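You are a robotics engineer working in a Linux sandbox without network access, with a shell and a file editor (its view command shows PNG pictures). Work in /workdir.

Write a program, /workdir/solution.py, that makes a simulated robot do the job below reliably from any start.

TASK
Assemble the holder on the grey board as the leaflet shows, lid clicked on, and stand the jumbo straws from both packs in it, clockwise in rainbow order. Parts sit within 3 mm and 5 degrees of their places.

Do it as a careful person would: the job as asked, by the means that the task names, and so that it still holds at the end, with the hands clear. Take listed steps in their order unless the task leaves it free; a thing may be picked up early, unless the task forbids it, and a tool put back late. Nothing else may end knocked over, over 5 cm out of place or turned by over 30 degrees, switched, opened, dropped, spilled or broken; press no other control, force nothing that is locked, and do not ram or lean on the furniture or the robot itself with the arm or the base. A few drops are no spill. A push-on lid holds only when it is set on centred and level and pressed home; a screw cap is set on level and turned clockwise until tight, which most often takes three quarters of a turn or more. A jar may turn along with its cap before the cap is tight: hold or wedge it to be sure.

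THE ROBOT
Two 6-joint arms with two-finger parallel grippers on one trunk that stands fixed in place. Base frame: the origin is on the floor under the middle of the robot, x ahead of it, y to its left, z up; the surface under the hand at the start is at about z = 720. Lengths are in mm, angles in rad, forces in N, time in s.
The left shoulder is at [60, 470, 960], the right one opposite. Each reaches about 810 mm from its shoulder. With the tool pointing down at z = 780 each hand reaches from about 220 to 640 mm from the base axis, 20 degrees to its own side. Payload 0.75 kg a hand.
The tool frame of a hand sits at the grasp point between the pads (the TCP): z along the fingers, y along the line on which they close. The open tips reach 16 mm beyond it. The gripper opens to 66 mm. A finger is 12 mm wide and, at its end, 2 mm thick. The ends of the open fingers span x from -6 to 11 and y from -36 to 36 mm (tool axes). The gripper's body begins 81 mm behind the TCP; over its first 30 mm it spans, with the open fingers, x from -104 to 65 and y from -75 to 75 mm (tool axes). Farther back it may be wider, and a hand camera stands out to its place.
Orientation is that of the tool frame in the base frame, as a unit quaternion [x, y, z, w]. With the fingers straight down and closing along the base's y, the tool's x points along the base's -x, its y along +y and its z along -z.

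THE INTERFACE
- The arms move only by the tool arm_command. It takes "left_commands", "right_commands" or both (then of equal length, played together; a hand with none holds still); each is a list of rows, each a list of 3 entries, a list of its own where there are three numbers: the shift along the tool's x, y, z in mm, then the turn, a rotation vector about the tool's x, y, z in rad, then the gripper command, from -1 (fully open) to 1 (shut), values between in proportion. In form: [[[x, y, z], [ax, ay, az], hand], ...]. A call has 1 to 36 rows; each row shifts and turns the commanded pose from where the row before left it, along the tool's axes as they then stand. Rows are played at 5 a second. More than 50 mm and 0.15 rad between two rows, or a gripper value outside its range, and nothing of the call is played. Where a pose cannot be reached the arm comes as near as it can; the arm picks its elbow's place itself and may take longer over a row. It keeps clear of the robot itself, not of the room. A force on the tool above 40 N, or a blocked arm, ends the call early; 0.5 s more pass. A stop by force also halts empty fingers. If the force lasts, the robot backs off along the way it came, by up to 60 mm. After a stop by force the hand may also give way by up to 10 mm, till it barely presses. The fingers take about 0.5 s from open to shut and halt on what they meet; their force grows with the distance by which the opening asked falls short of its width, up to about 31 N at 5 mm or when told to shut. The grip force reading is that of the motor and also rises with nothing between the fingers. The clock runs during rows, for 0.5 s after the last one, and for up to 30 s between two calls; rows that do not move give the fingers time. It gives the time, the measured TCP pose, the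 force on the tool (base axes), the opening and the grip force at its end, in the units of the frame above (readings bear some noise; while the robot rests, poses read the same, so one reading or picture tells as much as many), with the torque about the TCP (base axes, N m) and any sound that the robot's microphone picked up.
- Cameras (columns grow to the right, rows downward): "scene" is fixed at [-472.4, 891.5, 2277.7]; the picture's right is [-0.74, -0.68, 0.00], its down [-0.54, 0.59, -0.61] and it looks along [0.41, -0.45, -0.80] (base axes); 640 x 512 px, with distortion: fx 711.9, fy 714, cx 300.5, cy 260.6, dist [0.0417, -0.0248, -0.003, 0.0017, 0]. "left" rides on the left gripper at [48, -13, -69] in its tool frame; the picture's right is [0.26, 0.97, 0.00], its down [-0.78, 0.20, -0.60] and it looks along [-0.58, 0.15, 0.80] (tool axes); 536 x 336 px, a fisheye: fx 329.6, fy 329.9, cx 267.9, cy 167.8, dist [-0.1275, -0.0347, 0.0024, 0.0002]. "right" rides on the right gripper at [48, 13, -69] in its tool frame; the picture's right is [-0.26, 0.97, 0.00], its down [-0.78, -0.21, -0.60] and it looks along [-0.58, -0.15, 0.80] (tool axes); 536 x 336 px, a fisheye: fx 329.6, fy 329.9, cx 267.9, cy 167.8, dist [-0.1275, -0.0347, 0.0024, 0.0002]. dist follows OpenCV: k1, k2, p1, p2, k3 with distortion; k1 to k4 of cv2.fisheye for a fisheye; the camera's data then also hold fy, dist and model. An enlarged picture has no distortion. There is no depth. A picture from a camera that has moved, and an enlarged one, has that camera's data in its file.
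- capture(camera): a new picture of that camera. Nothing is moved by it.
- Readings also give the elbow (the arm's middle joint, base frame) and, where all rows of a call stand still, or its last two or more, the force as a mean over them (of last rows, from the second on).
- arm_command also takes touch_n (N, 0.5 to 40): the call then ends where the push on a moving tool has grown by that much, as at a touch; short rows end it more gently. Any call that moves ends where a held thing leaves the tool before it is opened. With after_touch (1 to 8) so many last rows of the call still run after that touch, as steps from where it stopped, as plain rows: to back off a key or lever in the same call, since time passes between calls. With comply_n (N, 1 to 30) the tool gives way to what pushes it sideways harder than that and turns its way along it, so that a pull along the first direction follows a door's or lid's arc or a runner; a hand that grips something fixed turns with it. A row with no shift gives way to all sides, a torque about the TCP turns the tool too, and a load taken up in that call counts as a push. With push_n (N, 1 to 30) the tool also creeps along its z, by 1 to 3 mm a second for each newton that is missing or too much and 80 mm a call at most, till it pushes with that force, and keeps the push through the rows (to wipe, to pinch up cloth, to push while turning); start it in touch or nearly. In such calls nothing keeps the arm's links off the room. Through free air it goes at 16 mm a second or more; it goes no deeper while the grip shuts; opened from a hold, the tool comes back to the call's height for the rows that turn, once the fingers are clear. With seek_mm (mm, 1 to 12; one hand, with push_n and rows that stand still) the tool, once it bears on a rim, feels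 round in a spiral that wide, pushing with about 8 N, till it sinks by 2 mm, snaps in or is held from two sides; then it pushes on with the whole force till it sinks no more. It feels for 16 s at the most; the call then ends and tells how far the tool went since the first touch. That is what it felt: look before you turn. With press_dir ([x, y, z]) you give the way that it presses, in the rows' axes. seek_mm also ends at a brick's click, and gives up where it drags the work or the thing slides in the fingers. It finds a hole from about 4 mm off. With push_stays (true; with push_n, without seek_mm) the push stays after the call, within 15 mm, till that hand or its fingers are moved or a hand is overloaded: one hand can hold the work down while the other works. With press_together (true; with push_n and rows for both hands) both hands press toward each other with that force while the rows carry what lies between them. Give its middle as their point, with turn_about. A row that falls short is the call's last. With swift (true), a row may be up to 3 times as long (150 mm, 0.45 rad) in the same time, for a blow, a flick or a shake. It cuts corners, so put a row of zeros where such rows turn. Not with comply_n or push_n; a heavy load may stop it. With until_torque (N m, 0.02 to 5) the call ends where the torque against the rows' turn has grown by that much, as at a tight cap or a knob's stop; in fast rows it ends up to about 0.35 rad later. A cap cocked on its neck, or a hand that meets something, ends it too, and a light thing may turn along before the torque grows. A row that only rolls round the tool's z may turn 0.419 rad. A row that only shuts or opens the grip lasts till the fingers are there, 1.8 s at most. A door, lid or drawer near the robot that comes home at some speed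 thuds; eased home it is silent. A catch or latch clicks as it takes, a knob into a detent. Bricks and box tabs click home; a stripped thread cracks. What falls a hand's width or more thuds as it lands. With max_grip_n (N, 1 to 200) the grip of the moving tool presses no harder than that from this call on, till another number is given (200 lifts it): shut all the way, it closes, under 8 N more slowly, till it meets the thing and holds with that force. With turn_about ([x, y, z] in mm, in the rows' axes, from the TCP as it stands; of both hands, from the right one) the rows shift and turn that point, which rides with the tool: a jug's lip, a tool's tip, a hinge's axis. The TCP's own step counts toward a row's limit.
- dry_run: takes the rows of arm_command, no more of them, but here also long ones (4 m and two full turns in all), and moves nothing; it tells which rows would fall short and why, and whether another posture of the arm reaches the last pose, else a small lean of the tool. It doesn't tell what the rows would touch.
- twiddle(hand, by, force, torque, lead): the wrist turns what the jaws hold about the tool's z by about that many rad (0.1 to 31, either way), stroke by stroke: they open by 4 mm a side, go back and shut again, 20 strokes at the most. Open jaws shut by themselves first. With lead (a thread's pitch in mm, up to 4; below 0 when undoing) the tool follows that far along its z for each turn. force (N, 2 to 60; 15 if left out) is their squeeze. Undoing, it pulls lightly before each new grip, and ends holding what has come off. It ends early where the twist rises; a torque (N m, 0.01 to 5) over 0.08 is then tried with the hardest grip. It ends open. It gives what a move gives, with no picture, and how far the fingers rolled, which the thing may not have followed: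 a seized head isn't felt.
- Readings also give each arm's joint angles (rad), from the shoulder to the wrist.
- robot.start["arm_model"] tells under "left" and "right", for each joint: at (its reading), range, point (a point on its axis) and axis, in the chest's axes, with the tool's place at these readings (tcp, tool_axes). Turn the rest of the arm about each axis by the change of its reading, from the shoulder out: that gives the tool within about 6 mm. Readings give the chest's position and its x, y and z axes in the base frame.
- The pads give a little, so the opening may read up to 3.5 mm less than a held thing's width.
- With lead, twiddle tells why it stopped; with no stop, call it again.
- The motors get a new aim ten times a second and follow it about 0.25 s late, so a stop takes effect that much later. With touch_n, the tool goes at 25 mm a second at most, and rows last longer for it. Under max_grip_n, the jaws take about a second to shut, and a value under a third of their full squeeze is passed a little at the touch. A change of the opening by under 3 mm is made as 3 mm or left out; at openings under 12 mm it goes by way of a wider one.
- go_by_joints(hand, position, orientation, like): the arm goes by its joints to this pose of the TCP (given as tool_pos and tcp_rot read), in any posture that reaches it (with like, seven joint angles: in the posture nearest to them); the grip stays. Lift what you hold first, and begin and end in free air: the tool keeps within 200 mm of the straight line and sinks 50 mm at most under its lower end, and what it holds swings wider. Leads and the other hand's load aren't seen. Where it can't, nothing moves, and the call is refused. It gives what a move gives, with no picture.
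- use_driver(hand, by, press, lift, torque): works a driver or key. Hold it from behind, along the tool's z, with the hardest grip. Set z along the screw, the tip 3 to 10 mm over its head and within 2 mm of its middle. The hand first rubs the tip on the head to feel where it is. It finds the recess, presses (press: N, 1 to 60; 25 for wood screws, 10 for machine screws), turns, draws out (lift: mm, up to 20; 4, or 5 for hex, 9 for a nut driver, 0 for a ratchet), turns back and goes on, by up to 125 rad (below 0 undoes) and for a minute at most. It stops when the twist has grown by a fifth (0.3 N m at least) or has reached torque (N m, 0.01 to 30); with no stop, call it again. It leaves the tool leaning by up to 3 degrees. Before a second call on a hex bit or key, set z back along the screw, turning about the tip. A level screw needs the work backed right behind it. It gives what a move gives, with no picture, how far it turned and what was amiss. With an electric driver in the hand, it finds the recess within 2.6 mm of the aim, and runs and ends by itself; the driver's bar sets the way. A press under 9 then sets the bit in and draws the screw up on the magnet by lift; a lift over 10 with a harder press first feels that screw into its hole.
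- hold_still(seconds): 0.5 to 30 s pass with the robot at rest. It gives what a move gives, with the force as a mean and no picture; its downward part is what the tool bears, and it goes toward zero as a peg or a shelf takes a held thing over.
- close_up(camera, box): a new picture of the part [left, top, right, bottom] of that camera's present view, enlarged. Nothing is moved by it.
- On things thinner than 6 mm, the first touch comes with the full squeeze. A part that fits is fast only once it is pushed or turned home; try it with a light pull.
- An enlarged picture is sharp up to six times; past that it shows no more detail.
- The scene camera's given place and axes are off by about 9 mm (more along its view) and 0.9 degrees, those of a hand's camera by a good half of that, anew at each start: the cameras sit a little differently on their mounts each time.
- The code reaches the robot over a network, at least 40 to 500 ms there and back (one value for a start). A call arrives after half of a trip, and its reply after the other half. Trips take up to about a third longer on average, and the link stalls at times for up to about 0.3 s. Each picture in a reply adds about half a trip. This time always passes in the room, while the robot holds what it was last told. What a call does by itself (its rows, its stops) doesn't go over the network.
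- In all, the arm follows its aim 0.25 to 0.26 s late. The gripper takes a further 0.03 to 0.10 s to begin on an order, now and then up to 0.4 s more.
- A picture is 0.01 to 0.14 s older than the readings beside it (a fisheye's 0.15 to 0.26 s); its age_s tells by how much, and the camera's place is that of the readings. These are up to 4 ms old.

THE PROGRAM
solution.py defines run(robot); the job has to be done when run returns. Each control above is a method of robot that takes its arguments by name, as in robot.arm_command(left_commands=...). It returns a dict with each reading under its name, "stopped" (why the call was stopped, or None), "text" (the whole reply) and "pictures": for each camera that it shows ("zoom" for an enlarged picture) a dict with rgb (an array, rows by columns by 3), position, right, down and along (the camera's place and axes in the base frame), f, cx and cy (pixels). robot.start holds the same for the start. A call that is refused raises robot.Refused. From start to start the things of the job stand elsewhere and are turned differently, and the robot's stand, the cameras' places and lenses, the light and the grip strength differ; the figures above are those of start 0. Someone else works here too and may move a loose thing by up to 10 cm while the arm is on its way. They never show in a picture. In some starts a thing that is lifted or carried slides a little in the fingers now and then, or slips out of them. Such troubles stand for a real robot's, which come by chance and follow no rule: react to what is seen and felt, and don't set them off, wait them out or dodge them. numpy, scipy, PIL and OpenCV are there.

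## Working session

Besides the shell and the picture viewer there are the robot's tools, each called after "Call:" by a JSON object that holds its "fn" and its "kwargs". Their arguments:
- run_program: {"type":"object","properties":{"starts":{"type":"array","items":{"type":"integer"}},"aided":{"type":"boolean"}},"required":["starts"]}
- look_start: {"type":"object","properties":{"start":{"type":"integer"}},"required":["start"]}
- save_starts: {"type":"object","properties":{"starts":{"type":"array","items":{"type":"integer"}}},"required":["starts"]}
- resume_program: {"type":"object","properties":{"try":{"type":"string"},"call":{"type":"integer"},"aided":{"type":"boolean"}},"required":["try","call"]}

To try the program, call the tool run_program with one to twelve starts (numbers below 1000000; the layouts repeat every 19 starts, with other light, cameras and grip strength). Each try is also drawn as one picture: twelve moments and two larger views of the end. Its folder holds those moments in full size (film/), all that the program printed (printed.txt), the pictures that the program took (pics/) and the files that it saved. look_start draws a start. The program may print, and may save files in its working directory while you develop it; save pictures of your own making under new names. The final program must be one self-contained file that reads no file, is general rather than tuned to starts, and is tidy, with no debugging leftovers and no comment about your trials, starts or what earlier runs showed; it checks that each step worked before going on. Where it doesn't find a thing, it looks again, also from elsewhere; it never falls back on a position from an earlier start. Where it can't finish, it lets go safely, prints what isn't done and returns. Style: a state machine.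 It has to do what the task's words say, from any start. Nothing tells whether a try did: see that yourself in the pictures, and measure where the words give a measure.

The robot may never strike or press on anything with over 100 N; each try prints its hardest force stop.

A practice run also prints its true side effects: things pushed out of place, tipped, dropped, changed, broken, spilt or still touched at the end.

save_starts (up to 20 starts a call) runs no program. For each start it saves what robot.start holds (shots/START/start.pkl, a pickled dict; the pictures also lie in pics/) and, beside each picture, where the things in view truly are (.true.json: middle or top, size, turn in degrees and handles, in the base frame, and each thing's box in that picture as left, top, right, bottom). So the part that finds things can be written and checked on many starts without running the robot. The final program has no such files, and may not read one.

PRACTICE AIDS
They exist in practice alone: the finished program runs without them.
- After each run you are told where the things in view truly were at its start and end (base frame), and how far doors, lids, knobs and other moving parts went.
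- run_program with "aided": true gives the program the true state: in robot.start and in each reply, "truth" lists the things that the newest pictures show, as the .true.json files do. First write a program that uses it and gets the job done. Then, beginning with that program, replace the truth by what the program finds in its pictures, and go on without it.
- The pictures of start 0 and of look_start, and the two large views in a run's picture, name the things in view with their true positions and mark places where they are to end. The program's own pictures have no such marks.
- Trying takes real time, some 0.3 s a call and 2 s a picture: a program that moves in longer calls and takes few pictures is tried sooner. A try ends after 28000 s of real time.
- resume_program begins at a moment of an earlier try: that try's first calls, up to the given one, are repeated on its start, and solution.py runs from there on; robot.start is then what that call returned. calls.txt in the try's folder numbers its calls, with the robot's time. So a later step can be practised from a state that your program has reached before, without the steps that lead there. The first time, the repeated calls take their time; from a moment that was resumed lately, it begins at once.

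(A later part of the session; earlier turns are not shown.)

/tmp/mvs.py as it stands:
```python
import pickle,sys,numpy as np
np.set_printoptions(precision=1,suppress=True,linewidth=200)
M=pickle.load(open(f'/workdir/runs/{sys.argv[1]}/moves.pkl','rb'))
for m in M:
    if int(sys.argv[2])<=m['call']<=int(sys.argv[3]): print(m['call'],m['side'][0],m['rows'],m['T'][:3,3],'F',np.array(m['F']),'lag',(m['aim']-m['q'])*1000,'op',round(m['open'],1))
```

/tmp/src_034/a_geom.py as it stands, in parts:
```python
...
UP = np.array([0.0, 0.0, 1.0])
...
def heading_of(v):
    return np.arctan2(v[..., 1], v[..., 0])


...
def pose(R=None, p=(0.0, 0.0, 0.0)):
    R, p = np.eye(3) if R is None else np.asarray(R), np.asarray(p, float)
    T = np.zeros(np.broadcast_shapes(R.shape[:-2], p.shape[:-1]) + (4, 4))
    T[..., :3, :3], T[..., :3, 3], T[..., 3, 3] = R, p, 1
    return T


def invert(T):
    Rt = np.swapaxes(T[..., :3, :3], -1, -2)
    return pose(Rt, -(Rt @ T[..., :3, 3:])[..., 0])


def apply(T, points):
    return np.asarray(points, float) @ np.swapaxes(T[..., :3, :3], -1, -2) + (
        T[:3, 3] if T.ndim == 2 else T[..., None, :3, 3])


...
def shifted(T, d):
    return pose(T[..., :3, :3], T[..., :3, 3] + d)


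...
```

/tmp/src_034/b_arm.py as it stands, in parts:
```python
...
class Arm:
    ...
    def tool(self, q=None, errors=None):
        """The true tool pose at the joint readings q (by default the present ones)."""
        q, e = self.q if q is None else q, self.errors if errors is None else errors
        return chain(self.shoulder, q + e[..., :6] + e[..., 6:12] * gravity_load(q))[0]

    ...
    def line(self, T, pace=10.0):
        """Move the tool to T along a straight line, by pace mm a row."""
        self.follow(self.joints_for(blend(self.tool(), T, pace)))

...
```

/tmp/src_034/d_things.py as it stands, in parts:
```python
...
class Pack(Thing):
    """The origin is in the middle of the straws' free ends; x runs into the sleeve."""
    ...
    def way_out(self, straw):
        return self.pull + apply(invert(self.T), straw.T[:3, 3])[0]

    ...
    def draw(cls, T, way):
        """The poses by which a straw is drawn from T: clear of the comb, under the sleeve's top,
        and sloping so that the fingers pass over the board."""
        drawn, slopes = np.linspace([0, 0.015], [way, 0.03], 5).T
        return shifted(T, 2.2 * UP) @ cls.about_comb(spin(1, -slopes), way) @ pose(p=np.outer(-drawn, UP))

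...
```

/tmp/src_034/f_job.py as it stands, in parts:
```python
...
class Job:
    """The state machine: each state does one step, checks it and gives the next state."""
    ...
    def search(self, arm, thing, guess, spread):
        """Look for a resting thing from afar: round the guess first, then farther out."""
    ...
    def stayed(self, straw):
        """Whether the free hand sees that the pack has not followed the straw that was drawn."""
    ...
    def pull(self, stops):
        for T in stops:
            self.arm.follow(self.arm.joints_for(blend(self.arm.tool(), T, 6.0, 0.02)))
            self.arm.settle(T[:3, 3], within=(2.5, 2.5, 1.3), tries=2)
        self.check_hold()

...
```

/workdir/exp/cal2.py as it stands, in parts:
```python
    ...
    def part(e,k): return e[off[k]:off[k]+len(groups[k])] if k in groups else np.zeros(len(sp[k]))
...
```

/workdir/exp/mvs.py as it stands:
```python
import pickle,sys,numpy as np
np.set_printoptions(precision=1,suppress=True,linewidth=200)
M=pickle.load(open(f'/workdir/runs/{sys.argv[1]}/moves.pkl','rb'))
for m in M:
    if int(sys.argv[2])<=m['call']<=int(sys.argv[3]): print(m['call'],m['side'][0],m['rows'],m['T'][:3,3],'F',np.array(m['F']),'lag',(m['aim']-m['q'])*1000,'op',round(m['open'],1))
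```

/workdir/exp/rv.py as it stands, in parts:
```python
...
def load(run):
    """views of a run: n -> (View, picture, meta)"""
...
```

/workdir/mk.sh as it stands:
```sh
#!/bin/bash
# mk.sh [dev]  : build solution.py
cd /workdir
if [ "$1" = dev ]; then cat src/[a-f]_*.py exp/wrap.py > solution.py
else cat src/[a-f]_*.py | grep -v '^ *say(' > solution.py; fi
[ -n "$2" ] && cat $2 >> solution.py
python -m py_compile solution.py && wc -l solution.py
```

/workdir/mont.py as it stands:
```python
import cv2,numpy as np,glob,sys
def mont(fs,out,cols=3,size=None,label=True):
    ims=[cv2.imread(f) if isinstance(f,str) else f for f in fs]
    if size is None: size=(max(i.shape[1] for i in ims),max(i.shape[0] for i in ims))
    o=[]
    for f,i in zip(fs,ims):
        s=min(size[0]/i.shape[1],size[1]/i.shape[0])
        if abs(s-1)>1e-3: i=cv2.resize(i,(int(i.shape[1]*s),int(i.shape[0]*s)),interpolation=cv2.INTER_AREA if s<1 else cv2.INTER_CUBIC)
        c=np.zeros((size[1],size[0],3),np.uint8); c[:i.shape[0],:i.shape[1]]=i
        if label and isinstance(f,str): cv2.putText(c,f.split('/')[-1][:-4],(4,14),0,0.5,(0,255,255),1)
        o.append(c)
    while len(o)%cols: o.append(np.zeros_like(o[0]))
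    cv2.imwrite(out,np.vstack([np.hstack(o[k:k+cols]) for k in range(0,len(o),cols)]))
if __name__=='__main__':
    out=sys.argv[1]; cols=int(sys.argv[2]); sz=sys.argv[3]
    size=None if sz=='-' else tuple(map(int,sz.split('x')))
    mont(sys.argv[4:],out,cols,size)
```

View /workdir/runs/035_start109/film.png

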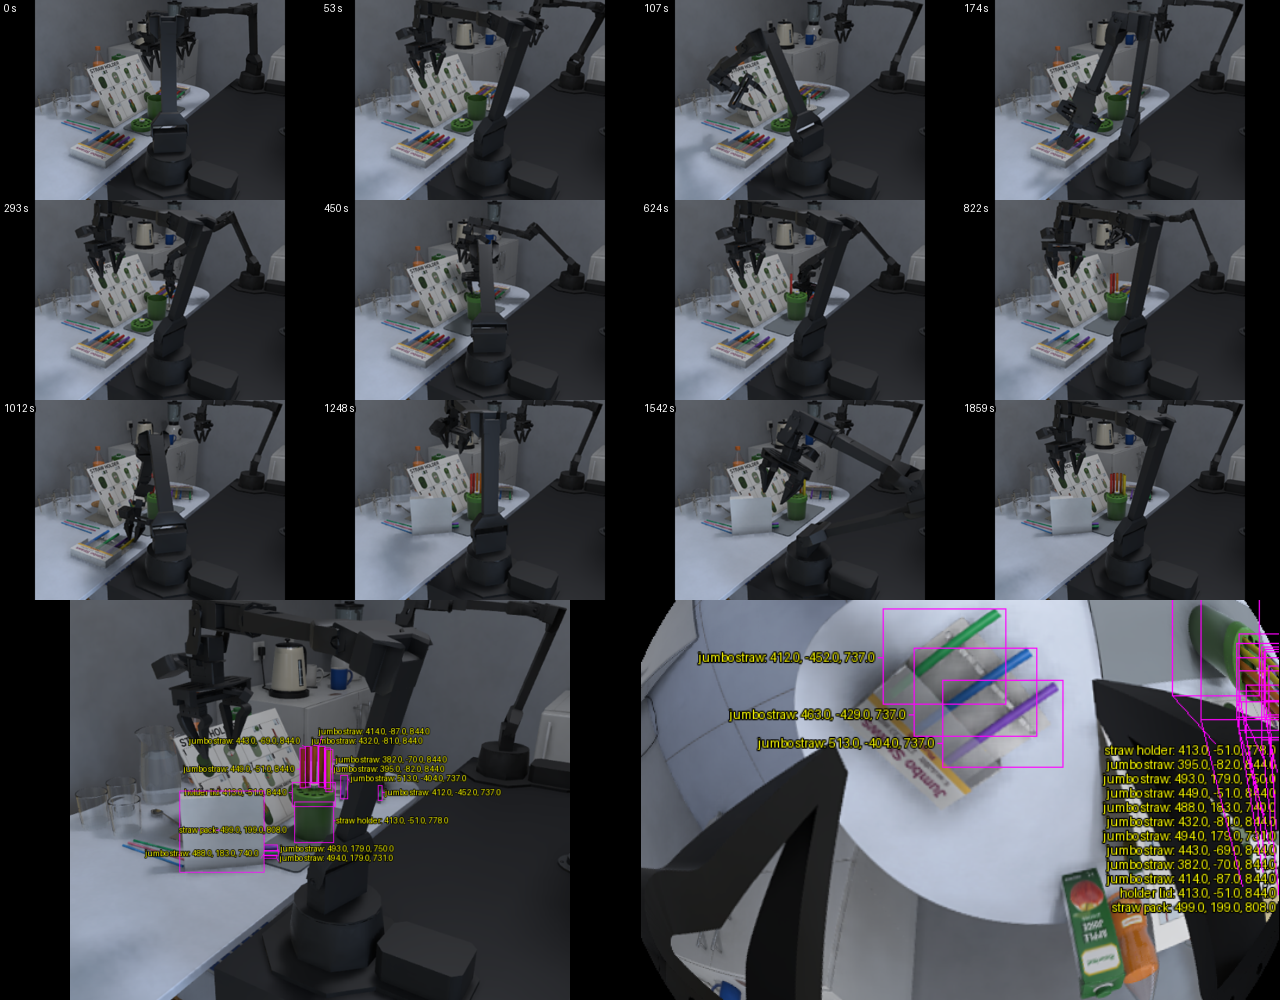

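```bash
cd /workdir && sed -n 290,314p runs/035_start109/log.txt | cut -c1-200; python exp/mvs.py 035_start109 448 466 | cut -c1-200; cat exp/p.py; grep -h "stayed" runs/03[15]*/log.txt | awk '{$1="";print}' | tr -d '[]' | awk '{print $2, $5, $6, $7}' | sort -k3 -n | head -20
```

```text
[441] == grip_straw yellow straw of the left pack t=991
[445]   v84 left left pack: ok share 0.99 n 340 at [434.2 212.  736.9] off [ 0.  -0.4  0.1 -0.   0.3 -0.1]
[445]   fit/lying_straw v[84] share 0.95 n 75 off [-0.   0.   0.  -0.  -0.1  1.2]
[448]   fit/lying_straw v[85] share 0.91 n 72 off [-0.  -0.   0.   0.   0.2  0.2]
[450]   settle True in 0: [-0.2  0.  -1.2] -> [-0.2  0.  -1.2]
[451]   settle True in 0: [-0.4  0.7 -0.6] -> [-0.4  0.7 -0.6]
[452]   settle True in 0: [-0.2  0.4  0.3] -> [-0.2  0.4  0.3]
[453] == draw_straw yellow straw of the left pack t=1010
[454]   settle True in 0: [ 1.4 -0.1  1. ] -> [ 1.4 -0.1  1. ]
[455]   settle True in 0: [ 0.5 -1.2 -0.2] -> [ 0.5 -1.2 -0.2]
[456]   settle True in 0: [-0.2 -0.4  0.6] -> [-0.2 -0.4  0.6]
[457]   settle True in 0: [ 1.3 -0.3 -0.5] -> [ 1.3 -0.3 -0.5]
[458]   settle True in 0: [-0.7  0.1 -0.3] -> [-0.7  0.1 -0.3]
[461]   v86 right left pack: ok share 0.95 n 257 at [443.6 202.4 739.2] off [-0.2 -0.4  5.1 35.2 -9.2  2.2]
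[462]   stayed 1 [-0.2 -0.4  5.1 -9.8 -9.2  2.2]
[463] == carry yellow straw of the left pack t=1040
[465] == align yellow straw of the left pack t=1053
[468]   v87 right track lid: ok share 0.85 n 164 at [410.8 -56.3 845.8] off [ 0.2  0.2  0.5 -0.4  0.2 -0.7] 0.1s
[468]   v87 right track yellow straw o: ok share 0.95 n 109 at [ 396.8  -77.1 1094.1] off [ 8.4 -2.8  0.3 -2.7 25.2 -6.2] 0.1s
[471]   v88 right track lid: ok share 0.95 n 163 at [409.2 -55.8 847.2] off [ 0.2  0.3 -0.4 -0.5 -1.6  0.7] 0.1s
[471]   v88 right track yellow straw o: ok share 0.92 n 108 at [ 377.2  -94.9 1089.9] off [ 0.6 -7.2  0.   9.6  3.   0.7] 0.1s
[471]   fit/fuse v[87, 88] share 0.91 n 220 off [ 0.1 -0.2 -0.   0.1  0.1 -0.3] doubt 0.32
[471]   hold [15.6 -1.3  2.4] r[  97.4    0.1 -151.4] open 10.8
[471] == straighten yellow straw of the left pack t=1070
[472]   settle False in 0: [-0.5  1.1  0.8] -> [-0.5  1.1  0.8]
449 l 1 [364.  187.4 795. ] F [-1.8  0.9  1. ] lag [ 0.2 -8.9 -8.9  1.4  4.4 -0.2] op 23.6
450 l 5 [364.4 216.5 768.4] F [ 1.2 -1.2  1.2] lag [ 3.4 -1.5  0.4  2.8 -4.5  0.1] op 23.6
451 l 2 [364.5 221.4 752.9] F [ 0.7 -1.4  1.6] lag [  4.3  -4.4   7.6   2.7 -12.1  -6.1] op 23.6
452 l 3 [364.2 223.7 746.3] F [ 0.8 -1.2  1.6] lag [  5.1  -8.4  12.9   2.3 -17.4  -5.6] op 23.6
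453 l 1 [364.  225.4 744.7] F [ 0.7 -0.6  1.8] lag [ 3.8 -8.6  5.4 -2.3 -8.3 -1.7] op 10.8
454 l 1 [362.7 224.7 747.4] F [ 3.6 -5.1 -3.6] lag [  7.8 -31.2   3.7  -3.9  -6.7   5.3] op 10.8
455 l 5 [363.9 199.8 749.3] F [-4.   3.9  0.6] lag [ -0.3  -2.5 -14.1  -0.7   3.2  -7.1] op 10.8
456 l 5 [364.9 173.  749.3] F [-4.   4.3  2.1] lag [ -1.4  -6.1 -11.2  -1.2   1.5  -5.3] op 10.8
457 l 5 [363.8 146.8 751.5] F [-4.1  5.1  0.5] lag [ 0.5 -6.8 -9.8 -1.  -5.3 -5.1] op 10.8
458 l 5 [366.1 120.3 752.5] F [-5.1  6.6  1.9] lag [ -1.7  -8.9  -5.    0.2  -6.4 -10. ] op 10.8
459 r 31 [ 531.8  -47.7 1144.8] F [-7.1 -3.9 -1.8] lag [  0.7 -12.3  -6.9  11.   -6.7  -1. ] op 66.0
462 r 31 [ 330.9 -398.  1077.9] F [4.2 2.1 1.8] lag [ -2.6 -22.6   2.1  -9.1   5.1  -5. ] op 66.0
463 l 5 [365.6 118.3 801.1] F [ 0.3  0.9 -4.7] lag [  0.1 -37.9  -9.2  -0.6   3.5  -0.5] op 10.8
464 l 12 [ 390.8   68.9 1016.9] F [ 0.  -0.5 -2. ] lag [ -1.2 -38.1  -5.5   5.9  -6.5  -2.1] op 10.8
465 l 29 [ 376.9  -97.5 1076.5] F [-2.   9.1 -1.3] lag [  1.5 -15.    2.7  18.4 -13.7  -9.9] op 10.8
466 r 10 [ 309.2 -226.2 1104.8] F [-3.2 -3.1 -3.3] lag [  3.9  -4.1 -17.9   3.7   1.9  -3.6] op 66.0
import glob,os,sys
sys.path.insert(0,'/workdir')
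from mont import mont
def pics(run): return sorted(glob.glob(f'/workdir/runs/{run}/pics/*zoom.png'),key=lambda f:int(os.path.basename(f).split('_')[0]))
fs=[]
for a in sys.argv[2:]:
    run,ns=a.split(':'); P=pics(run); fs+=[P[int(n)-1] for n in ns.split(',')]
mont(fs,'/tmp/m.png',int(sys.argv[1]),(640,440))
1 -4.5 -64. 12.8
1 5.1 -9.8 -9.2
1 0.3 -5.6 0.1
1 -0.2 -3.8 -0.3
1 0. -3.7 -1.4
1 -0. -3.6 -2.
2 0.5 -3.4 2.2
1 -0. -3.3 1.4
1 -0.7 -3.3 -2.9
1 1. -3.2 3.9
1 -0.2 -2.9 2.4
3 -0.3 -2.9 0.5
1 -0.4 -2.7 0.7
1 0. -2.6 -0.5
1 -0.4 -2.5 1.2
1 -0.7 -2.5 -0.1
2 -0.3 -2.5 5.7
1 -0.8 -2.4 -3.7
1 -0.9 -2.4 -1.5
1 0.2 -2.4 0.5
```

```bash
cd /workdir && python mont.py /tmp/m.png 3 536x536 runs/035_start109/o084.jpg runs/035_start109/o085.jpg runs/035_start109/o086.jpg && ls runs/035_start109/film; grep -H "stayed" runs/0[23]*/log.txt | grep -v "stayed 1 \[" | head -30 | cut -c1-150; grep -H "stayed" runs/0[23]*/log.txt | grep "\-64\." 
```

```text
00_0s.png
01_53s.png
02_107s.png
03_174s.png
04_293s.png
05_450s.png
06_624s.png
07_822s.png
08_1012s.png
09_1248s.png
10_1542s.png
11_1859s.png
runs/031_start21/log.txt:[287]   stayed 2 [ 0.  -0.1 -0.5 -0.9  2.1  0.6]
runs/031_start21/log.txt:[472]   stayed 2 [-0.1 -0.4  0.3  0.1  0.1 -0.5]
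runs/031_start21/log.txt:[642]   stayed 2 [ 0.3 -0.5 -0.1  0.3  0.7 -1.4]
runs/031_start21/log.txt:[843]   stayed 2 [-0.1  0.1  0.2  2.2  1.2 -0.6]
runs/031_start22/log.txt:[276]   stayed 2 [-0.2 -0.2 -0.3 -1.  -1.5  2.1]
runs/031_start22/log.txt:[474]   stayed 2 [-0.  -0.4 -0.3  1.   1.3 -0.9]
runs/031_start22/log.txt:[549]   stayed 3 [-0.3 -0.1 -0.3 -2.9  0.5  1.3]
runs/031_start22/log.txt:[653]   stayed 2 [-0.2 -0.3 -0.  -1.   0.1  0.2]
runs/031_start22/log.txt:[761]   stayed 2 [-0.2 -0.3 -0.1 -1.3  0.6  0.3]
runs/031_start22/log.txt:[815]   stayed 2 [-0.  -0.  -0.2  2.4  1.6 -0.1]
runs/031_start26/log.txt:[280]   stayed 2 [ 0.1 -0.3 -0.9 -0.5 -1.5 -0.7]
runs/031_start26/log.txt:[455]   stayed 2 [-0.1 -0.2  0.9  1.4 -0.  -1.1]
runs/031_start26/log.txt:[627]   stayed 2 [ 0.1 -0.3 -1.  -1.2 -1.2 -0.3]
runs/031_start26/log.txt:[874]   stayed 2 [ 0.   0.  -1.  -0.4 -1.9 -0. ]
runs/031_start33/log.txt:[278]   stayed 3 [ 0.1 -0.3 -0.6  0.1  0.1 -0.3]
runs/031_start33/log.txt:[480]   stayed 2 [-0.2 -0.5  0.2  2.2  1.5  1.6]
runs/031_start33/log.txt:[859]   stayed 2 [ 0.  -0.   1.1  3.4  0.5  0.6]
runs/031_start34/log.txt:[279]   stayed 2 [ 0.  -0.2 -0.5 -0.8 -1.1 -1. ]
runs/031_start34/log.txt:[494]   stayed 2 [-0.1 -0.2  0.4 -0.   3.1 -0.4]
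runs/031_start34/log.txt:[816]   stayed 2 [ 0.   0.   0.5  2.4  3.2 -0.3]
runs/031_start37/log.txt:[292]   stayed 2 [ 0.2 -0.2  1.1 -1.4  2.2 -0.5]
runs/031_start37/log.txt:[477]   stayed 2 [-0.1 -0.4 -1.1  0.9 -3.8 -1.3]
runs/031_start37/log.txt:[814]   stayed 2 [ 0.   0.  -1.6 -0.  -2.2 -0.1]
runs/031_start44/log.txt:[301]   stayed 2 [-0.1 -0.1  1.4 -0.7  1.8 -1.3]
runs/031_start44/log.txt:[440]   stayed 2 [-0.4 -0.1  0.5 -3.4  2.2  0. ]
runs/031_start44/log.txt:[608]   stayed 2 [-0.1 -0.  -0.9  1.4 -2.7 -2.6]
runs/031_start44/log.txt:[668]   stayed 2 [-0.1 -0.3  1.1 -0.2  1.6 -1.6]
runs/031_start44/log.txt:[778]   stayed 2 [-0.2 -0.2  1.2 -0.8  2.3 -1.2]
runs/031_start44/log.txt:[839]   stayed 2 [-0.1  0.1 -1.4 -1.8 -2.  -1.1]
runs/031_start48/log.txt:[223]   stayed 2 [ 0.1 -0.   1.4  1.8  5.   0.9]
runs/031_start51/log.txt:[844]   stayed 1 [ -0.1   0.   -4.5 -64.   12.8   0.5]
```

View /tmp/m.png

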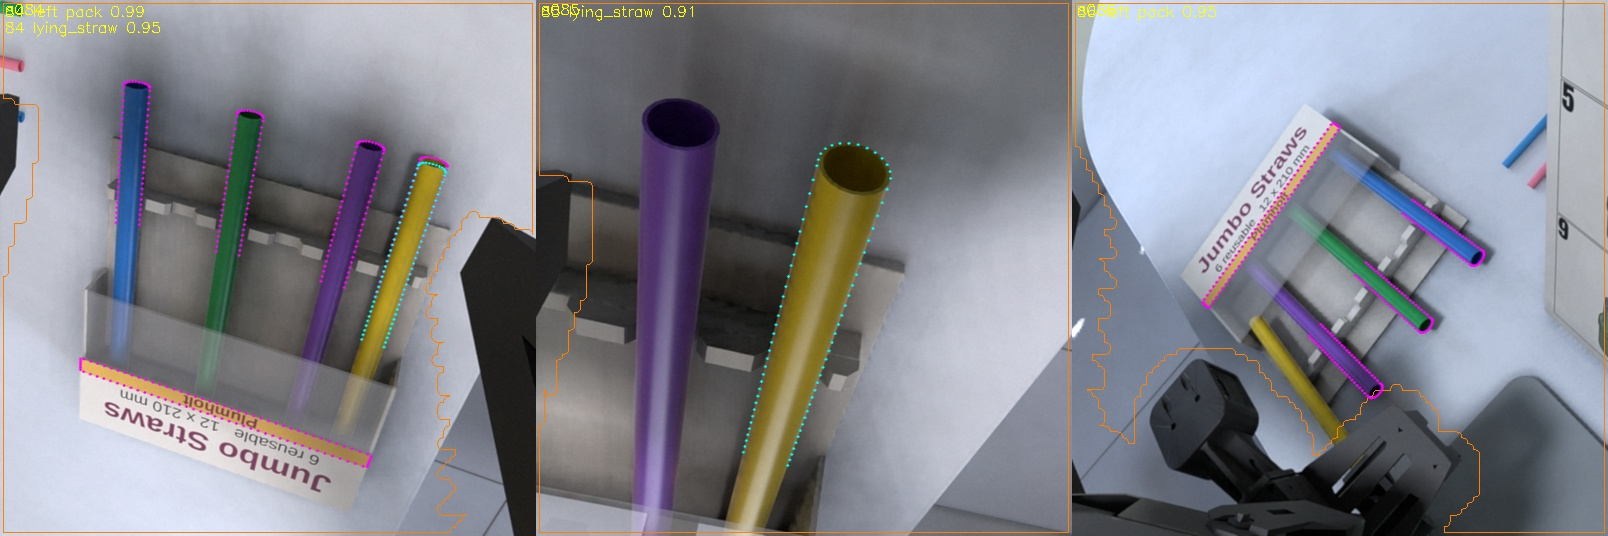

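View /workdir/runs/035_start109/film/08_1012s.png

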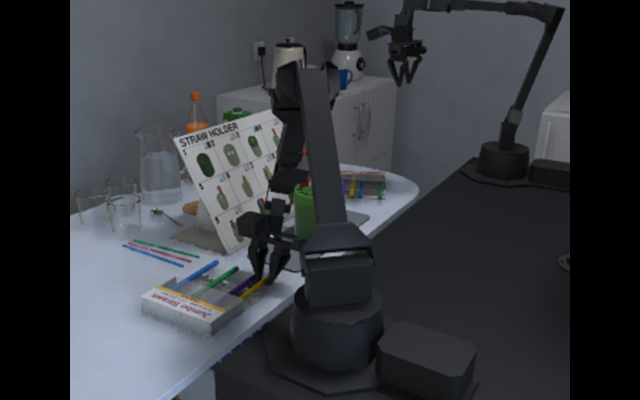

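```bash
cd /workdir && n=$(grep -n "\-64\. " runs/031_start51/log.txt | head -1 | cut -d: -f1); sed -n "$((n-22)),$((n+35))p" runs/031_start51/log.txt | cut -c1-170; grep -h "stayed" runs/035*/log.txt | awk '{print $3}' | sort | uniq -c
```

```text
[810]   settle True in 0: [ 0.5 -0.1 -0.1] -> [ 0.5 -0.1 -0.1]
[811]   settle True in 0: [ 0.5  0.9 -0.1] -> [ 0.5  0.9 -0.1]
[813]   v133 right track lid: ok share 0.74 n 117 at [510.6  66.5 847.9] off [0.1 0.2 0.  1.1 0.1 1.4] 0.1s
[816] == check_straw blue straw of the left pack t=1517
[818]   v134 right track lid: ok share 0.77 n 120 at [509.9  65.9 848.8] off [-0.   0.2  0.2  1.8 -0.6  2.3] 0.1s
[818]   fit/stands v[134] share 1.00 n 19 off [-0.   0.1  0.   0.1 -0.1  0.1]
[818]   stands 7 1.0 19 [ -1.4  -4.6 101.9]
[818] == choose blue straw of the left pack t=1520
[818] == grip_straw blue straw of the right pack t=1520
[822]   v135 right right pack: ok share 0.88 n 190 at [ 506.4 -223.5  738.5] off [-0.2  0.5 -0.   0.1 -0.1  1.5]
[822]   fit/lying_straw v[135] share 1.00 n 79 off [ 0.9  0.   0.  -0.   0.5 -0.3]
[825]   fit/lying_straw v[136] share 0.94 n 74 off [-0.  -0.  -0.  -0.1  0.  -0.2]
[828]   settle True in 1: [0.6 1.9 1. ] -> [-0.9  1.3 -0.1]
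[829]   settle True in 0: [ 0.6 -1.5 -0.6] -> [ 0.6 -1.5 -0.6]
[831]   settle True in 1: [1.2 1.2 0.1] -> [-0.8 -0.  -0.2]
[832] == draw_straw blue straw of the right pack t=1540
[834]   settle True in 1: [2.1 0.9 1.6] -> [-0.2 -0.5  0. ]
[835]   settle True in 0: [-0.5  1.2 -0.8] -> [-0.5  1.2 -0.8]
[836]   settle True in 0: [-0.4  1.2 -0.3] -> [-0.4  1.2 -0.3]
[837]   settle True in 0: [ 0.6  0.8 -0.3] -> [ 0.6  0.8 -0.3]
[838]   settle True in 0: [0.6 0.9 0.8] -> [0.6 0.9 0.8]
[842]   v137 left right pack: ok share 0.99 n 95 at [ 505.6 -158.2  737.5] off [ -0.1   0.   -4.5 -19.   12.8   0.5]
[844]   stayed 1 [ -0.1   0.   -4.5 -64.   12.8   0.5]
[846]   settle True in 1: [1.8 1.6 2.3] -> [-0.8 -0.3 -0.9]
[849]   settle True in 2: [1.5 2.  1.5] -> [0.3 0.1 0.5]
[850]   settle True in 0: [1.9 0.5 1.3] -> [1.9 0.5 1.3]
[851]   settle True in 0: [-0.4  0.1 -0.2] -> [-0.4  0.1 -0.2]
[851]   SETBACK the blue straw of the right pack sticks in it
[851] == recover blue straw of the right pack t=1587
[855] == choose blue straw of the right pack t=1592
[855] == grip_straw blue straw of the right pack t=1592
[858]   v138 right right pack: ok share 1.00 n 217 at [ 501.8 -224.8  735.5] off [-0.6 -0.   1.5  0.3 -4.8 -1.5]
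[858]   fit/lying_straw v[138] share 1.00 n 79 off [ 0.1 -0.   0.  -0.   0.2 -1. ]
[861]   fit/lying_straw v[139] share 0.90 n 71 off [ 0.  -0.  -0.  -0.1  0.1  0.2]
[863]   settle True in 0: [0.6 1.2 0.6] -> [0.6 1.2 0.6]
[864]   settle True in 0: [ 0.1  0.8 -0.7] -> [ 0.1  0.8 -0.7]
[865]   settle True in 0: [ 0.9 -0.7  0.5] -> [ 0.9 -0.7  0.5]
[866] == draw_straw blue straw of the right pack t=1606
[868]   settle True in 1: [-1.1 -0.2  1.9] -> [-0.5  0.4 -0.1]
[870]   settle True in 1: [ 0.7  0.4 -2.3] -> [1.4 1.1 0.3]
[871]   settle True in 0: [-0.2  0.8  0.7] -> [-0.2  0.8  0.7]
[872]   settle True in 0: [0.2 1.2 0.8] -> [0.2 1.2 0.8]
[873]   settle True in 0: [ 0.8  0.5 -0.1] -> [ 0.8  0.5 -0.1]
[876]   v140 left right pack: ok share 0.99 n 103 at [ 503.9 -224.6  735.9] off [-0.3  0.1  0.3 45.3  2.1 -1.1]
[877]   stayed 1 [-0.3  0.1  0.3  0.3  2.1 -1.1]
[878] == carry blue straw of the right pack t=1634
[880] == align blue straw of the right pack t=1643
[883]   v141 left track lid: ok share 0.87 n 157 at [509.5  68.4 848. ] off [ 0.2  0.2  0.7 -0.8 -1.   1.5] 0.2s
[883]   v141 left track blue straw of : ok share 0.99 n 123 at [ 511.6  116.5 1081.6] off [ 0.9  1.1 -0.  -1.1  0.7  6.6] 0.1s
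[887]   v142 left track lid: ok share 0.96 n 200 at [510.6  68.  846.2] off [-0.1 -0.  -0.4  0.4  1.1 -0.3] 0.1s
[887]   v142 left track blue straw of : ok share 0.93 n 109 at [ 515.8  126.4 1090.8] off [  3.1   7.7  -0.1 -10.    7.5  -2.3] 0.1s
[887]   fit/fuse v[141, 142] share 0.88 n 215 off [ 0.3 -0.2 -0.  -0.4 -0.2  4.1] doubt 0.24
[887]   hold [13.7 -3.5  4.7] r[-104.7    0.8  146.3] open 10.9
[887] == straighten blue straw of the right pack t=1661
[888]   settle False in 0: [0.4 1.2 4.1] -> [0.4 1.2 4.1]
[888] == stand_straw blue straw of the right pack t=1662
[892]   settle False in 3: [-1.5  3.3  2. ] -> [-0.3 -1.7 -4.2]
[894]   v143 left track lid: ok share 0.92 n 181 at [510.7  68.5 847.1] off [-0.1 -0.  -0.5 -0.1  1.2  0.6] 0.2s
    138 1
```

```bash
cd /workdir && cat res.sh; sed -n 120,145p exp/wrap.py; cat exp/ed.py; ls runs/035_start109/state_04[4-6]*; sed -n 450,466p runs/035_start109/calls.txt | cut -c1-140; python - <<'EOF'
import json,glob
f=sorted(glob.glob('/workdir/shots/*/pics/*scene*.true.json'))[0]
d=json.load(open(f)); print(type(d)); 
for t in (d if isinstance(d,list) else d.get('things',d)): print(str(t)[:260])
EOF
```

```text
#!/bin/bash
# res.sh runs/X/state_N_name.pkl [extra.py]
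cd /workdir; python -c "
import base64,sys; print('RESUME = %r'%base64.b64encode(open('$1','rb').read()).decode())" > /tmp/resume.py
[ -n "$2" ] && cat $2 >> /tmp/resume.py
./mk.sh dev /tmp/resume.py
            if r.get('stopped'): say('  STOP', name, r['stopped'])
            for l in r['text'].split('\n'):
                if 'sound' in l or 'heard' in l or 'short' in l: say('  TEXT', l[:200])
            return r
        return call
def run(robot):
    try:
        if RESUME:
            job, name, DEV['calls'] = undump(base64.b64decode(RESUME), Spy(robot)); DEV['job'] = job
            if 'on_resume' in globals(): name = on_resume(job, name) or name
            job.run(getattr(job, name))
        else:
            job = DEV['job'] = Job(Spy(robot)); job.run()
    except Exception:
        say(traceback.format_exc()); print(traceback.format_exc()[-300:])
    pickle.dump(DEV['ims'], open('views.pkl', 'wb')); pickle.dump(MOVES, open('moves.pkl', 'wb'))
    print('calls', DEV['calls'], 'pictures', DEV['n'], 'time', round(time.time() - DEV['t0']))
def sub(f,a,b,n=1):
    s=open(f).read(); assert s.count(a)>=1,(f,a)
    if n==1: assert s.count(a)==1,(f,a,s.count(a))
    open(f,'w').write(s.replace(a,b))
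def between(f,a,b,new):
    """replace from the start of a up to (not including) b"""
    s=open(f).read(); assert s.count(a)==1,(f,a,s.count(a)); i=s.index(a); j=s.index(b,i+1); open(f,'w').write(s[:i]+new+s[j:])
A,B,C,D,P,J=['/workdir/src/'+x for x in ('a_geom.py','b_arm.py','c_vision.py','d_things.py','e_plan.py','f_job.py')]; W='/workdir/exp/wrap.py'
runs/035_start109/state_0441_choose.pkl
runs/035_start109/state_0441_grip_straw.pkl
runs/035_start109/state_0453_draw_straw.pkl
runs/035_start109/state_0463_carry.pkl
runs/035_start109/state_0465_align.pkl
450 1009.1 s arm_command
451 1010.5 s arm_command
452 1012.0 s arm_command
453 1014.0 s arm_command
454 1015.1 s arm_command
455 1017.1 s arm_command
456 1019.1 s arm_command
457 1021.1 s arm_command
458 1023.0 s arm_command
459 1030.3 s arm_command
460 1032.1 s hold_still
461 1032.5 s close_up
462 1040.5 s arm_command
463 1042.4 s arm_command
464 1045.9 s arm_command
465 1052.8 s arm_command
466 1055.9 s arm_command
<class 'dict'>
{'name': 'straw holder', 'centre': [331.0, 56.0, 778.0], 'size': [100.0, 100.0, 105.0], 'yaw': -88.0, 'tilt': 0, 'foot_top_z': [726.0, 831.0], 'box': [263, 226, 301, 278]}
{'name': 'drain insert', 'centre': [336.0, -79.0, 770.0], 'size': [85.0, 85.0, 88.0], 'yaw': -88.0, 'tilt': 0, 'foot_top_z': [726.0, 814.0], 'box': [299, 213, 329, 246]}
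{'name': 'jumbo straw', 'centre': [268.0, 410.0, 737.0], 'size': [12.0, 12.0, 210.0], 'yaw': 100.0, 'tilt': 90, 'foot_top_z': [731.0, 743.0], 'box': [188, 337, 221, 378]}
{'name': 'jumbo straw', 'centre': [295.0, 415.0, 737.0], 'size': [12.0, 12.0, 210.0], 'yaw': 100.0, 'tilt': 90, 'foot_top_z': [731.0, 743.0], 'box': [178, 325, 217, 372]}
{'name': 'jumbo straw', 'centre': [323.0, 420.0, 737.0], 'size': [12.0, 12.0, 210.0], 'yaw': 100.0, 'tilt': 90, 'foot_top_z': [731.0, 743.0], 'box': [170, 318, 212, 367]}
{'name': 'jumbo straw', 'centre': [351.0, 424.0, 737.0], 'size': [12.0, 12.0, 210.0], 'yaw': 100.0, 'tilt': 90, 'foot_top_z': [731.0, 743.0], 'box': [161, 313, 203, 362]}
{'name': 'jumbo straw', 'centre': [378.0, 429.0, 737.0], 'size': [12.0, 12.0, 210.0], 'yaw': 100.0, 'tilt': 90, 'foot_top_z': [731.0, 743.0], 'box': [151, 308, 194, 356]}
{'name': 'jumbo straw', 'centre': [406.0, 434.0, 737.0], 'size': [12.0, 12.0, 210.0], 'yaw': 100.0, 'tilt': 90, 'foot_top_z': [731.0, 743.0], 'box': [143, 303, 186, 350]}
{'name': 'jumbo straw', 'centre': [291.0, -286.0, 737.0], 'size': [12.0, 12.0, 210.0], 'yaw': -117.0, 'tilt': 90, 'foot_top_z': [731.0, 743.0], 'box': [338, 193, 393, 212]}
{'name': 'jumbo straw', 'centre': [316.0, -299.0, 737.0], 'size': [12.0, 12.0, 210.0], 'yaw': -117.0, 'tilt': 90, 'foot_top_z': [731.0, 743.0], 'box': [334, 186, 389, 205]}
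{'name': 'jumbo straw', 'centre': [341.0, -311.0, 737.0], 'size': [12.0, 12.0, 210.0], 'yaw': -117.0, 'tilt': 90, 'foot_top_z': [731.0, 743.0], 'box': [331, 180, 385, 198]}
{'name': 'jumbo straw', 'centre': [366.0, -324.0, 737.0], 'size': [12.0, 12.0, 210.0], 'yaw': -117.0, 'tilt': 90, 'foot_top_z': [731.0, 743.0], 'box': [327, 173, 381, 191]}
{'name': 'jumbo straw', 'centre': [391.0, -336.0, 737.0], 'size': [12.0, 12.0, 210.0], 'yaw': -117.0, 'tilt': 90, 'foot_top_z': [731.0, 743.0], 'box': [324, 167, 377, 185]}
{'name': 'jumbo straw', 'centre': [416.0, -349.0, 737.0], 'size': [12.0, 12.0, 210.0], 'yaw': -117.0, 'tilt': 90, 'foot_top_z': [731.0, 743.0], 'box': [320, 161, 373, 179]}
{'name': 'holder lid', 'centre': [325.0, 193.0, 746.0], 'size': [107.0, 107.0, 40.0], 'yaw': -88.0, 'tilt': 0, 'foot_top_z': [726.0, 766.0], 'box': [235, 275, 269, 313]}
{'name': 'straw holder leaflet', 'centre': [525.0, 50.0, 853.0], 'size': [420.0, 193.0, 265.0], 'yaw': -90.0, 'tilt': 0, 'foot_top_z': [720.0, 985.0], 'box': [150, 110, 308, 278]}
```

```bash
cd /workdir && cat > exp/x_draw.py <<'EOF'
def x(self):
    arm, straw, pack = self.arm, self.part, self.part.pack
    way = pack.way_out(straw)
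    stops = Pack.draw(straw.T, way) @ invert(arm.hold)
    def show(tag):
        r = self.robot.capture(camera='scene')
        out = []
        for t in r.get('truth', []):
            c = t['centre']
            if c[1] > 150 and c[2] < 830 and ('straw' in t['name']) and 'leaflet' not in t['name']:
                out.append(f"{t['name'][-5:]}{c}{t['yaw']:.0f}/{t['tilt']}")
        T = arm.tool() @ arm.hold
        print(tag, 'mid', apply(T, [0, 0, 105]), np.degrees(heading_of(T[:3, 2])).round(1), ' '.join(out).replace('.0', '').replace(', ', ','))
    show('start')
    for k, T in enumerate(stops):
        self.pull([T]); show(k)
    for k in range(2):
        self.pull([stops[-1] @ arm.hold @ pose(p=[0, 0, -9 * (k + 1)]) @ invert(arm.hold)]); show('on')
    arm.line(shifted(arm.tool(), 20 * UP)); show('lift')
    arm.line(shifted(arm.tool(), 30 * UP)); show('lift')
Job.x = x
def on_resume(job, name): return 'x'
EOF
./res.sh runs/035_start109/state_0453_draw_straw.pkl exp/x_draw.py
```

```text
2011 solution.py
```

Call:
{"fn": "resume_program", "kwargs": {"try": "035_start109", "call": 453, "aided": true}}

```text
start 109: the program ran to its end; ended at 1035 s after 19 calls; force stops 0; side effects: sh yellow1 is still touched; picture: runs/036_start109/film.png
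truly, at the start (base frame, mm): straw holder middle [412.0, -51.0, 778.0], turned -89.0 degrees; drain insert middle [414.0, -186.0, 770.0], turned -89.0 degrees; jumbo straw middle [360.0, 322.0, 737.0], turned 92.0 degrees; jumbo straw middle [388.0, 322.0, 737.0], turned 92.0 degrees; jumbo straw middle [416.0, 323.0, 737.0], turned 92.0 degrees; jumbo straw middle [444.0, 324.0, 737.0], turned 92.0 degrees; jumbo straw middle [472.0, 325.0, 737.0], turned 92.0 degrees; jumbo straw middle [500.0, 326.0, 737.0], turned 92.0 degrees; jumbo straw middle [452.0, -420.0, 737.0], turned -84.0 degrees; jumbo straw middle [480.0, -417.0, 737.0], turned -84.0 degrees; jumbo straw middle [507.0, -414.0, 737.0], turned -84.0 degrees; jumbo straw middle [535.0, -411.0, 737.0], turned -84.0 degrees; jumbo straw middle [563.0, -409.0, 737.0], turned -84.0 degrees; jumbo straw middle [591.0, -406.0, 737.0], turned -84.0 degrees; holder lid middle [411.0, 86.0, 746.0], turned -89.0 degrees; parts board middle [412.0, -51.0, 723.0], turned -89.0 degrees
truly, at the end (base frame, mm): straw holder middle [413.0, -51.0, 778.0], turned -89.0 degrees; drain insert middle [414.0, -50.0, 775.0], turned -89.0 degrees; jumbo straw middle [364.0, 198.0, 794.0], turned -93.0 degrees; jumbo straw middle [388.0, 314.0, 737.0], turned 89.0 degrees; jumbo straw middle [449.0, -51.0, 844.0], turned -9.0 degrees; jumbo straw middle [444.0, 318.0, 737.0], turned 91.0 degrees; jumbo straw middle [432.0, -81.0, 844.0], turned -9.0 degrees; jumbo straw middle [500.0, 322.0, 737.0], turned 92.0 degrees; jumbo straw middle [412.0, -452.0, 737.0], turned -103.0 degrees; jumbo straw middle [444.0, -69.0, 844.0], turned 91.0 degrees; jumbo straw middle [463.0, -429.0, 737.0], turned 24.0 degrees; jumbo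 straw middle [488.0, -416.0, 737.0], turned -103.0 degrees; jumbo straw middle [513.0, -404.0, 737.0], turned -103.0 degrees; jumbo straw middle [414.0, -87.0, 844.0], turned 13.0 degrees; holder lid middle [413.0, -51.0, 844.0], turned -89.0 degrees; parts board middle [413.0, -51.0, 723.0], turned -89.0 degrees
start mid [362.9 316.3 736.2] 90.7 straw[360,322,737]60/90 straw[388,323,737]45/90 straw[444,324,737]45/90 straw[500,326,737]45/90  pack[429,343,735]-88/0
0 mid [361.3 315.6 737.7] 90.7 straw[359,322,740]37/90 straw[388,323,737]51/90 straw[444,324,737]51/90 straw[500,326,737]51/90  pack[429,343,735]-88/0
1 mid [363.2 290.4 738.9] 90.6 straw[361,297,742]134/90 straw[388,323,737]51/90 straw[444,324,737]51/90 straw[500,326,737]51/90  pack[429,343,735]-88/0
2 mid [363.4 263.7 739.4] 90.9 straw[362,270,742]66/90 straw[388,323,737]51/90 straw[444,324,737]51/90 straw[500,326,737]51/90  pack[429,343,735]-88/0
3 mid [363.3 237.8 741.2] 90.7 straw[362,244,743]-148/90 straw[388,318,737]-179/90 straw[444,321,737]-179/90 straw[499,324,737]-179/90
4 mid [365.1 210.9 741.6] 90.6 straw[364,217,744]-88/89 straw[388,314,737]89/90 straw[444,318,737]91/90 straw[500,322,737]92/90
on mid [364.  202.9 741.1] 90.9 straw[363,209,744]-57/89 straw[388,314,737]89/90 straw[444,318,737]91/90 straw[500,322,737]92/90
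on mid [364.2 193.4 741.9] 90.7 straw[364,199,744]-52/90 straw[388,314,737]89/90 straw[444,318,737]91/90 straw[500,322,737]92/90
lift mid [363.8 193.2 760.6] 90.7 straw[363,200,763]138/90 straw[388,314,737]89/90 straw[444,318,737]91/90 straw[500,322,737]92/90
lift mid [364.8 192.  791. ] 90.4 straw[364,198,794]-96/90 straw[388,314,737]89/90 straw[444,318,737]91/90 straw[500,322,737]92/90
Not done: yellow straw of the left pack, yellow straw of the right pack, green straw of the left pack, green straw of the right pack, blue straw of the left pack, blue straw of the right pack, purple straw of the left pack, purple straw of the right pack
calls 472 pictures 0 time 769
```

```bash
cd /workdir && python - <<'EOF'
import glob,re,numpy as np
from scipy.spatial.transform import Rotation as R
zs=[];fo=[]
for f in sorted(glob.glob('runs/02[6]*/log.txt')+glob.glob('runs/03[15]*/log.txt')):
    part=''
    for l in open(f):
        m=re.search(r'== align (.*) t=',l)
        if m: part=m.group(1)
        m=re.search(r'hold \[(.*?)\] r\[(.*?)\]',l)
        if m and 'straw' in part:
            p=np.array(m.group(1).split(),float); r=R.from_rotvec(np.radians(np.array(m.group(2).split(),float))).as_matrix()
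            q=r.T@(np.array([0,0,7])-p); zs.append((q[2],q[0],f[5:18],part,l.split()[0]))
zs.sort(); z=np.array([a[0] for a in zs]); print(len(z),np.percentile(z,[0,1,5,25,50,75,95,99,100]).round(1))
for a in zs[:8]+zs[-8:]: print(round(a[0],1),round(a[1],1),*a[2:])
EOF
grep -c "does not go into" runs/035*/printed.txt
```

```text
445 [10.4 11.9 13.3 14.8 15.5 16.7 17.8 18.9 23.8]
10.4 6.2 035_start102/ blue straw of the left pack [680]
11.6 5.4 035_start105/ blue straw of the left pack [738]
11.7 1.9 026_start19/l blue straw of the right pack [763]
11.7 2.4 035_start102/ yellow straw of the left pack [449]
11.8 4.0 035_start106/ blue straw of the left pack [691]
12.0 0.4 026_start20/l purple straw of the right pack [906]
12.4 2.7 035_start101/ purple straw of the left pack [869]
12.5 -0.6 026_start25/l orange straw of the left pack [399]
18.7 2.2 035_start106/ red straw of the right pack [281]
18.8 0.2 026_start19/l purple straw of the right pack [866]
18.8 1.7 031_start44/l green straw of the right pack [677]
18.9 1.1 026_start30/l purple straw of the left pack [855]
19.2 2.8 031_start26/l red straw of the left pack [234]
19.3 -9.1 026_start32/l red straw of the left pack [300]
23.6 0.4 026_start29/l green straw of the right pack [659]
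23.8 2.7 035_start106/ orange straw of the left pack [353]
runs/035_start101/printed.txt:2
runs/035_start102/printed.txt:0
runs/035_start103/printed.txt:1
runs/035_start104/printed.txt:0
runs/035_start105/printed.txt:0
runs/035_start106/printed.txt:1
runs/035_start107/printed.txt:1
runs/035_start108/printed.txt:0
runs/035_start109/printed.txt:0
runs/035_start110/printed.txt:1
runs/035_start111/printed.txt:2
runs/035_start112/printed.txt:0
```

```bash
cd /workdir && cat > exp/x_draw2.py <<'EOF'
def x(self):
    arm, straw, pack = self.arm, self.part, self.part.pack
    way = pack.way_out(straw)
    stops = Pack.draw(straw.T, way) @ invert(arm.hold)
    def show(tag):
        r = self.robot.capture(camera='scene')
        out = []
        for t in r.get('truth', []):
            c = t['centre']
            if c[1] > 150 and c[2] < 830 and ('straw' in t['name']) and 'leaflet' not in t['name']:
                out.append(f"{t['name'][-5:]}{c}{t['yaw']:.0f}/{t['tilt']}")
        T = arm.tool() @ arm.hold
        print(tag, 'mid', apply(T, [0, 0, 105]), ' '.join(out).replace('.0', '').replace(', ', ','))
    self.pull(stops)
    self.stayed(straw); show('out')
    low = arm.tool()
    for rise in (15, 30, 50):
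        arm.line(shifted(low, rise * UP)); show(rise)
    self.stayed(straw)
    arm.line(low, 4); show('down')
    self.stayed(straw)
Job.x = x
def on_resume(job, name): return 'x'
EOF
./res.sh runs/035_start109/state_0453_draw_straw.pkl exp/x_draw2.py
```

```text
2012 solution.py
```

Call:
{"fn": "resume_program", "kwargs": {"try": "035_start109", "call": 453, "aided": true}}

```text
start 109: the program ran to its end; ended at 1101 s after 32 calls; force stops 0; side effects: sh yellow1 is still touched; picture: runs/037_start109/film.png
truly, at the start (base frame, mm): straw holder middle [412.0, -51.0, 778.0], turned -89.0 degrees; drain insert middle [414.0, -186.0, 770.0], turned -89.0 degrees; jumbo straw middle [360.0, 322.0, 737.0], turned 92.0 degrees; jumbo straw middle [388.0, 322.0, 737.0], turned 92.0 degrees; jumbo straw middle [416.0, 323.0, 737.0], turned 92.0 degrees; jumbo straw middle [444.0, 324.0, 737.0], turned 92.0 degrees; jumbo straw middle [472.0, 325.0, 737.0], turned 92.0 degrees; jumbo straw middle [500.0, 326.0, 737.0], turned 92.0 degrees; jumbo straw middle [452.0, -420.0, 737.0], turned -84.0 degrees; jumbo straw middle [480.0, -417.0, 737.0], turned -84.0 degrees; jumbo straw middle [507.0, -414.0, 737.0], turned -84.0 degrees; jumbo straw middle [535.0, -411.0, 737.0], turned -84.0 degrees; jumbo straw middle [563.0, -409.0, 737.0], turned -84.0 degrees; jumbo straw middle [591.0, -406.0, 737.0], turned -84.0 degrees; holder lid middle [411.0, 86.0, 746.0], turned -89.0 degrees; parts board middle [412.0, -51.0, 723.0], turned -89.0 degrees
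truly, at the end (base frame, mm): straw holder middle [413.0, -51.0, 778.0], turned -89.0 degrees; jumbo straw middle [363.0, 220.0, 742.0], turned -77.0 degrees; jumbo straw middle [392.0, 304.0, 737.0], turned 50.0 degrees; jumbo straw middle [449.0, -51.0, 844.0], turned -9.0 degrees; jumbo straw middle [448.0, 312.0, 737.0], turned 50.0 degrees; jumbo straw middle [432.0, -81.0, 844.0], turned -9.0 degrees; jumbo straw middle [504.0, 319.0, 737.0], turned 50.0 degrees; jumbo straw middle [412.0, -452.0, 737.0], turned -103.0 degrees; jumbo straw middle [444.0, -69.0, 844.0], turned 91.0 degrees; jumbo straw middle [463.0, -429.0, 737.0], turned 24.0 degrees; jumbo straw middle [488.0, -416.0, 737.0], turned -103.0 degrees; jumbo straw middle [513.0, -404.0, 737.0], turned -103.0 degrees; jumbo straw middle [414.0, -87.0, 844.0], turned 13.0 degrees; holder lid middle [413.0, -51.0, 844.0], turned -89.0 degrees; parts board middle [413.0, -51.0, 723.0], turned -89.0 degrees; straw pack middle [431.0, 329.0, 735.0], turned -82.0 degrees
out mid [365.6 209.8 741.2] straw[365,216,743]-81/89 straw[393,301,737]134/90 straw[448,310,737]135/90 straw[504,318,737]135/90  pack[432,327,735]-82/0
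15 mid [366.6 207.7 755.4] straw[366,214,758]-58/89 straw[394,299,748]-171/90 straw[449,308,743]-171/90 straw[504,317,738]-171/90  pack[432,325,743]-81/5
30 mid [364.4 210.8 771.1] straw[363,217,774]-132/90 straw[390,301,762]-173/90 straw[445,309,751]-173/90 straw[499,317,740]-173/90  pack[428,326,752]-82/11
50 mid [365.1 209.6 790.8] straw[365,216,794]-126/90 straw[391,300,778]-173/91 straw[444,308,760]-173/91 straw[496,316,742]-174/91  pack[426,325,764]-82/18
down mid [364.3 213.8 741.6] straw[363,220,742]-89/89 straw[392,304,737]48/90 straw[448,312,737]48/90 straw[504,320,737]48/90  pack[431,329,735]-82/0
Not done: yellow straw of the left pack, yellow straw of the right pack, green straw of the left pack, green straw of the right pack, blue straw of the left pack, blue straw of the right pack, purple straw of the left pack, purple straw of the right pack
calls 485 pictures 5 time 106
```

```bash
cd /workdir && grep -v settle runs/037_start109/log.txt | cut -c1-160
```

```text
[461]   v1 right left pack: ok share 0.96 n 260 at [449.6 197.7 739.1] off [ -0.2  -0.4   7.3  30.5 -15.1   2.1]
[462]   stayed 1 [ -0.2  -0.4   7.3 -14.5 -15.1   2.1]
[472]   v2 right left pack: BAD share 0.44 n 121 at [437.7 231.6 739.5] off [ 0.2 -0.1  7.2 64.5 -3.7  2.5]
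[475]   v3 right left pack: BAD share 0.38 n 83 at [439.9 212.9 737. ] off [ 0.  -0.  -6.1 45.8 -5.7 -0. ]
[478]   v4 right left pack: BAD share 0.43 n 115 at [440.4 216.7 742.9] off [ 0.1 -0.1  7.5 49.6 -6.2  5.9]
[479]   stayed 3 None
[484]   v5 right left pack: ok share 0.94 n 251 at [448.3 198.8 740.4] off [ -0.1  -0.3   6.8  31.5 -13.9   3.4]
[485]   stayed 1 [ -0.1  -0.3   6.8 -13.5 -13.9   3.4]
```

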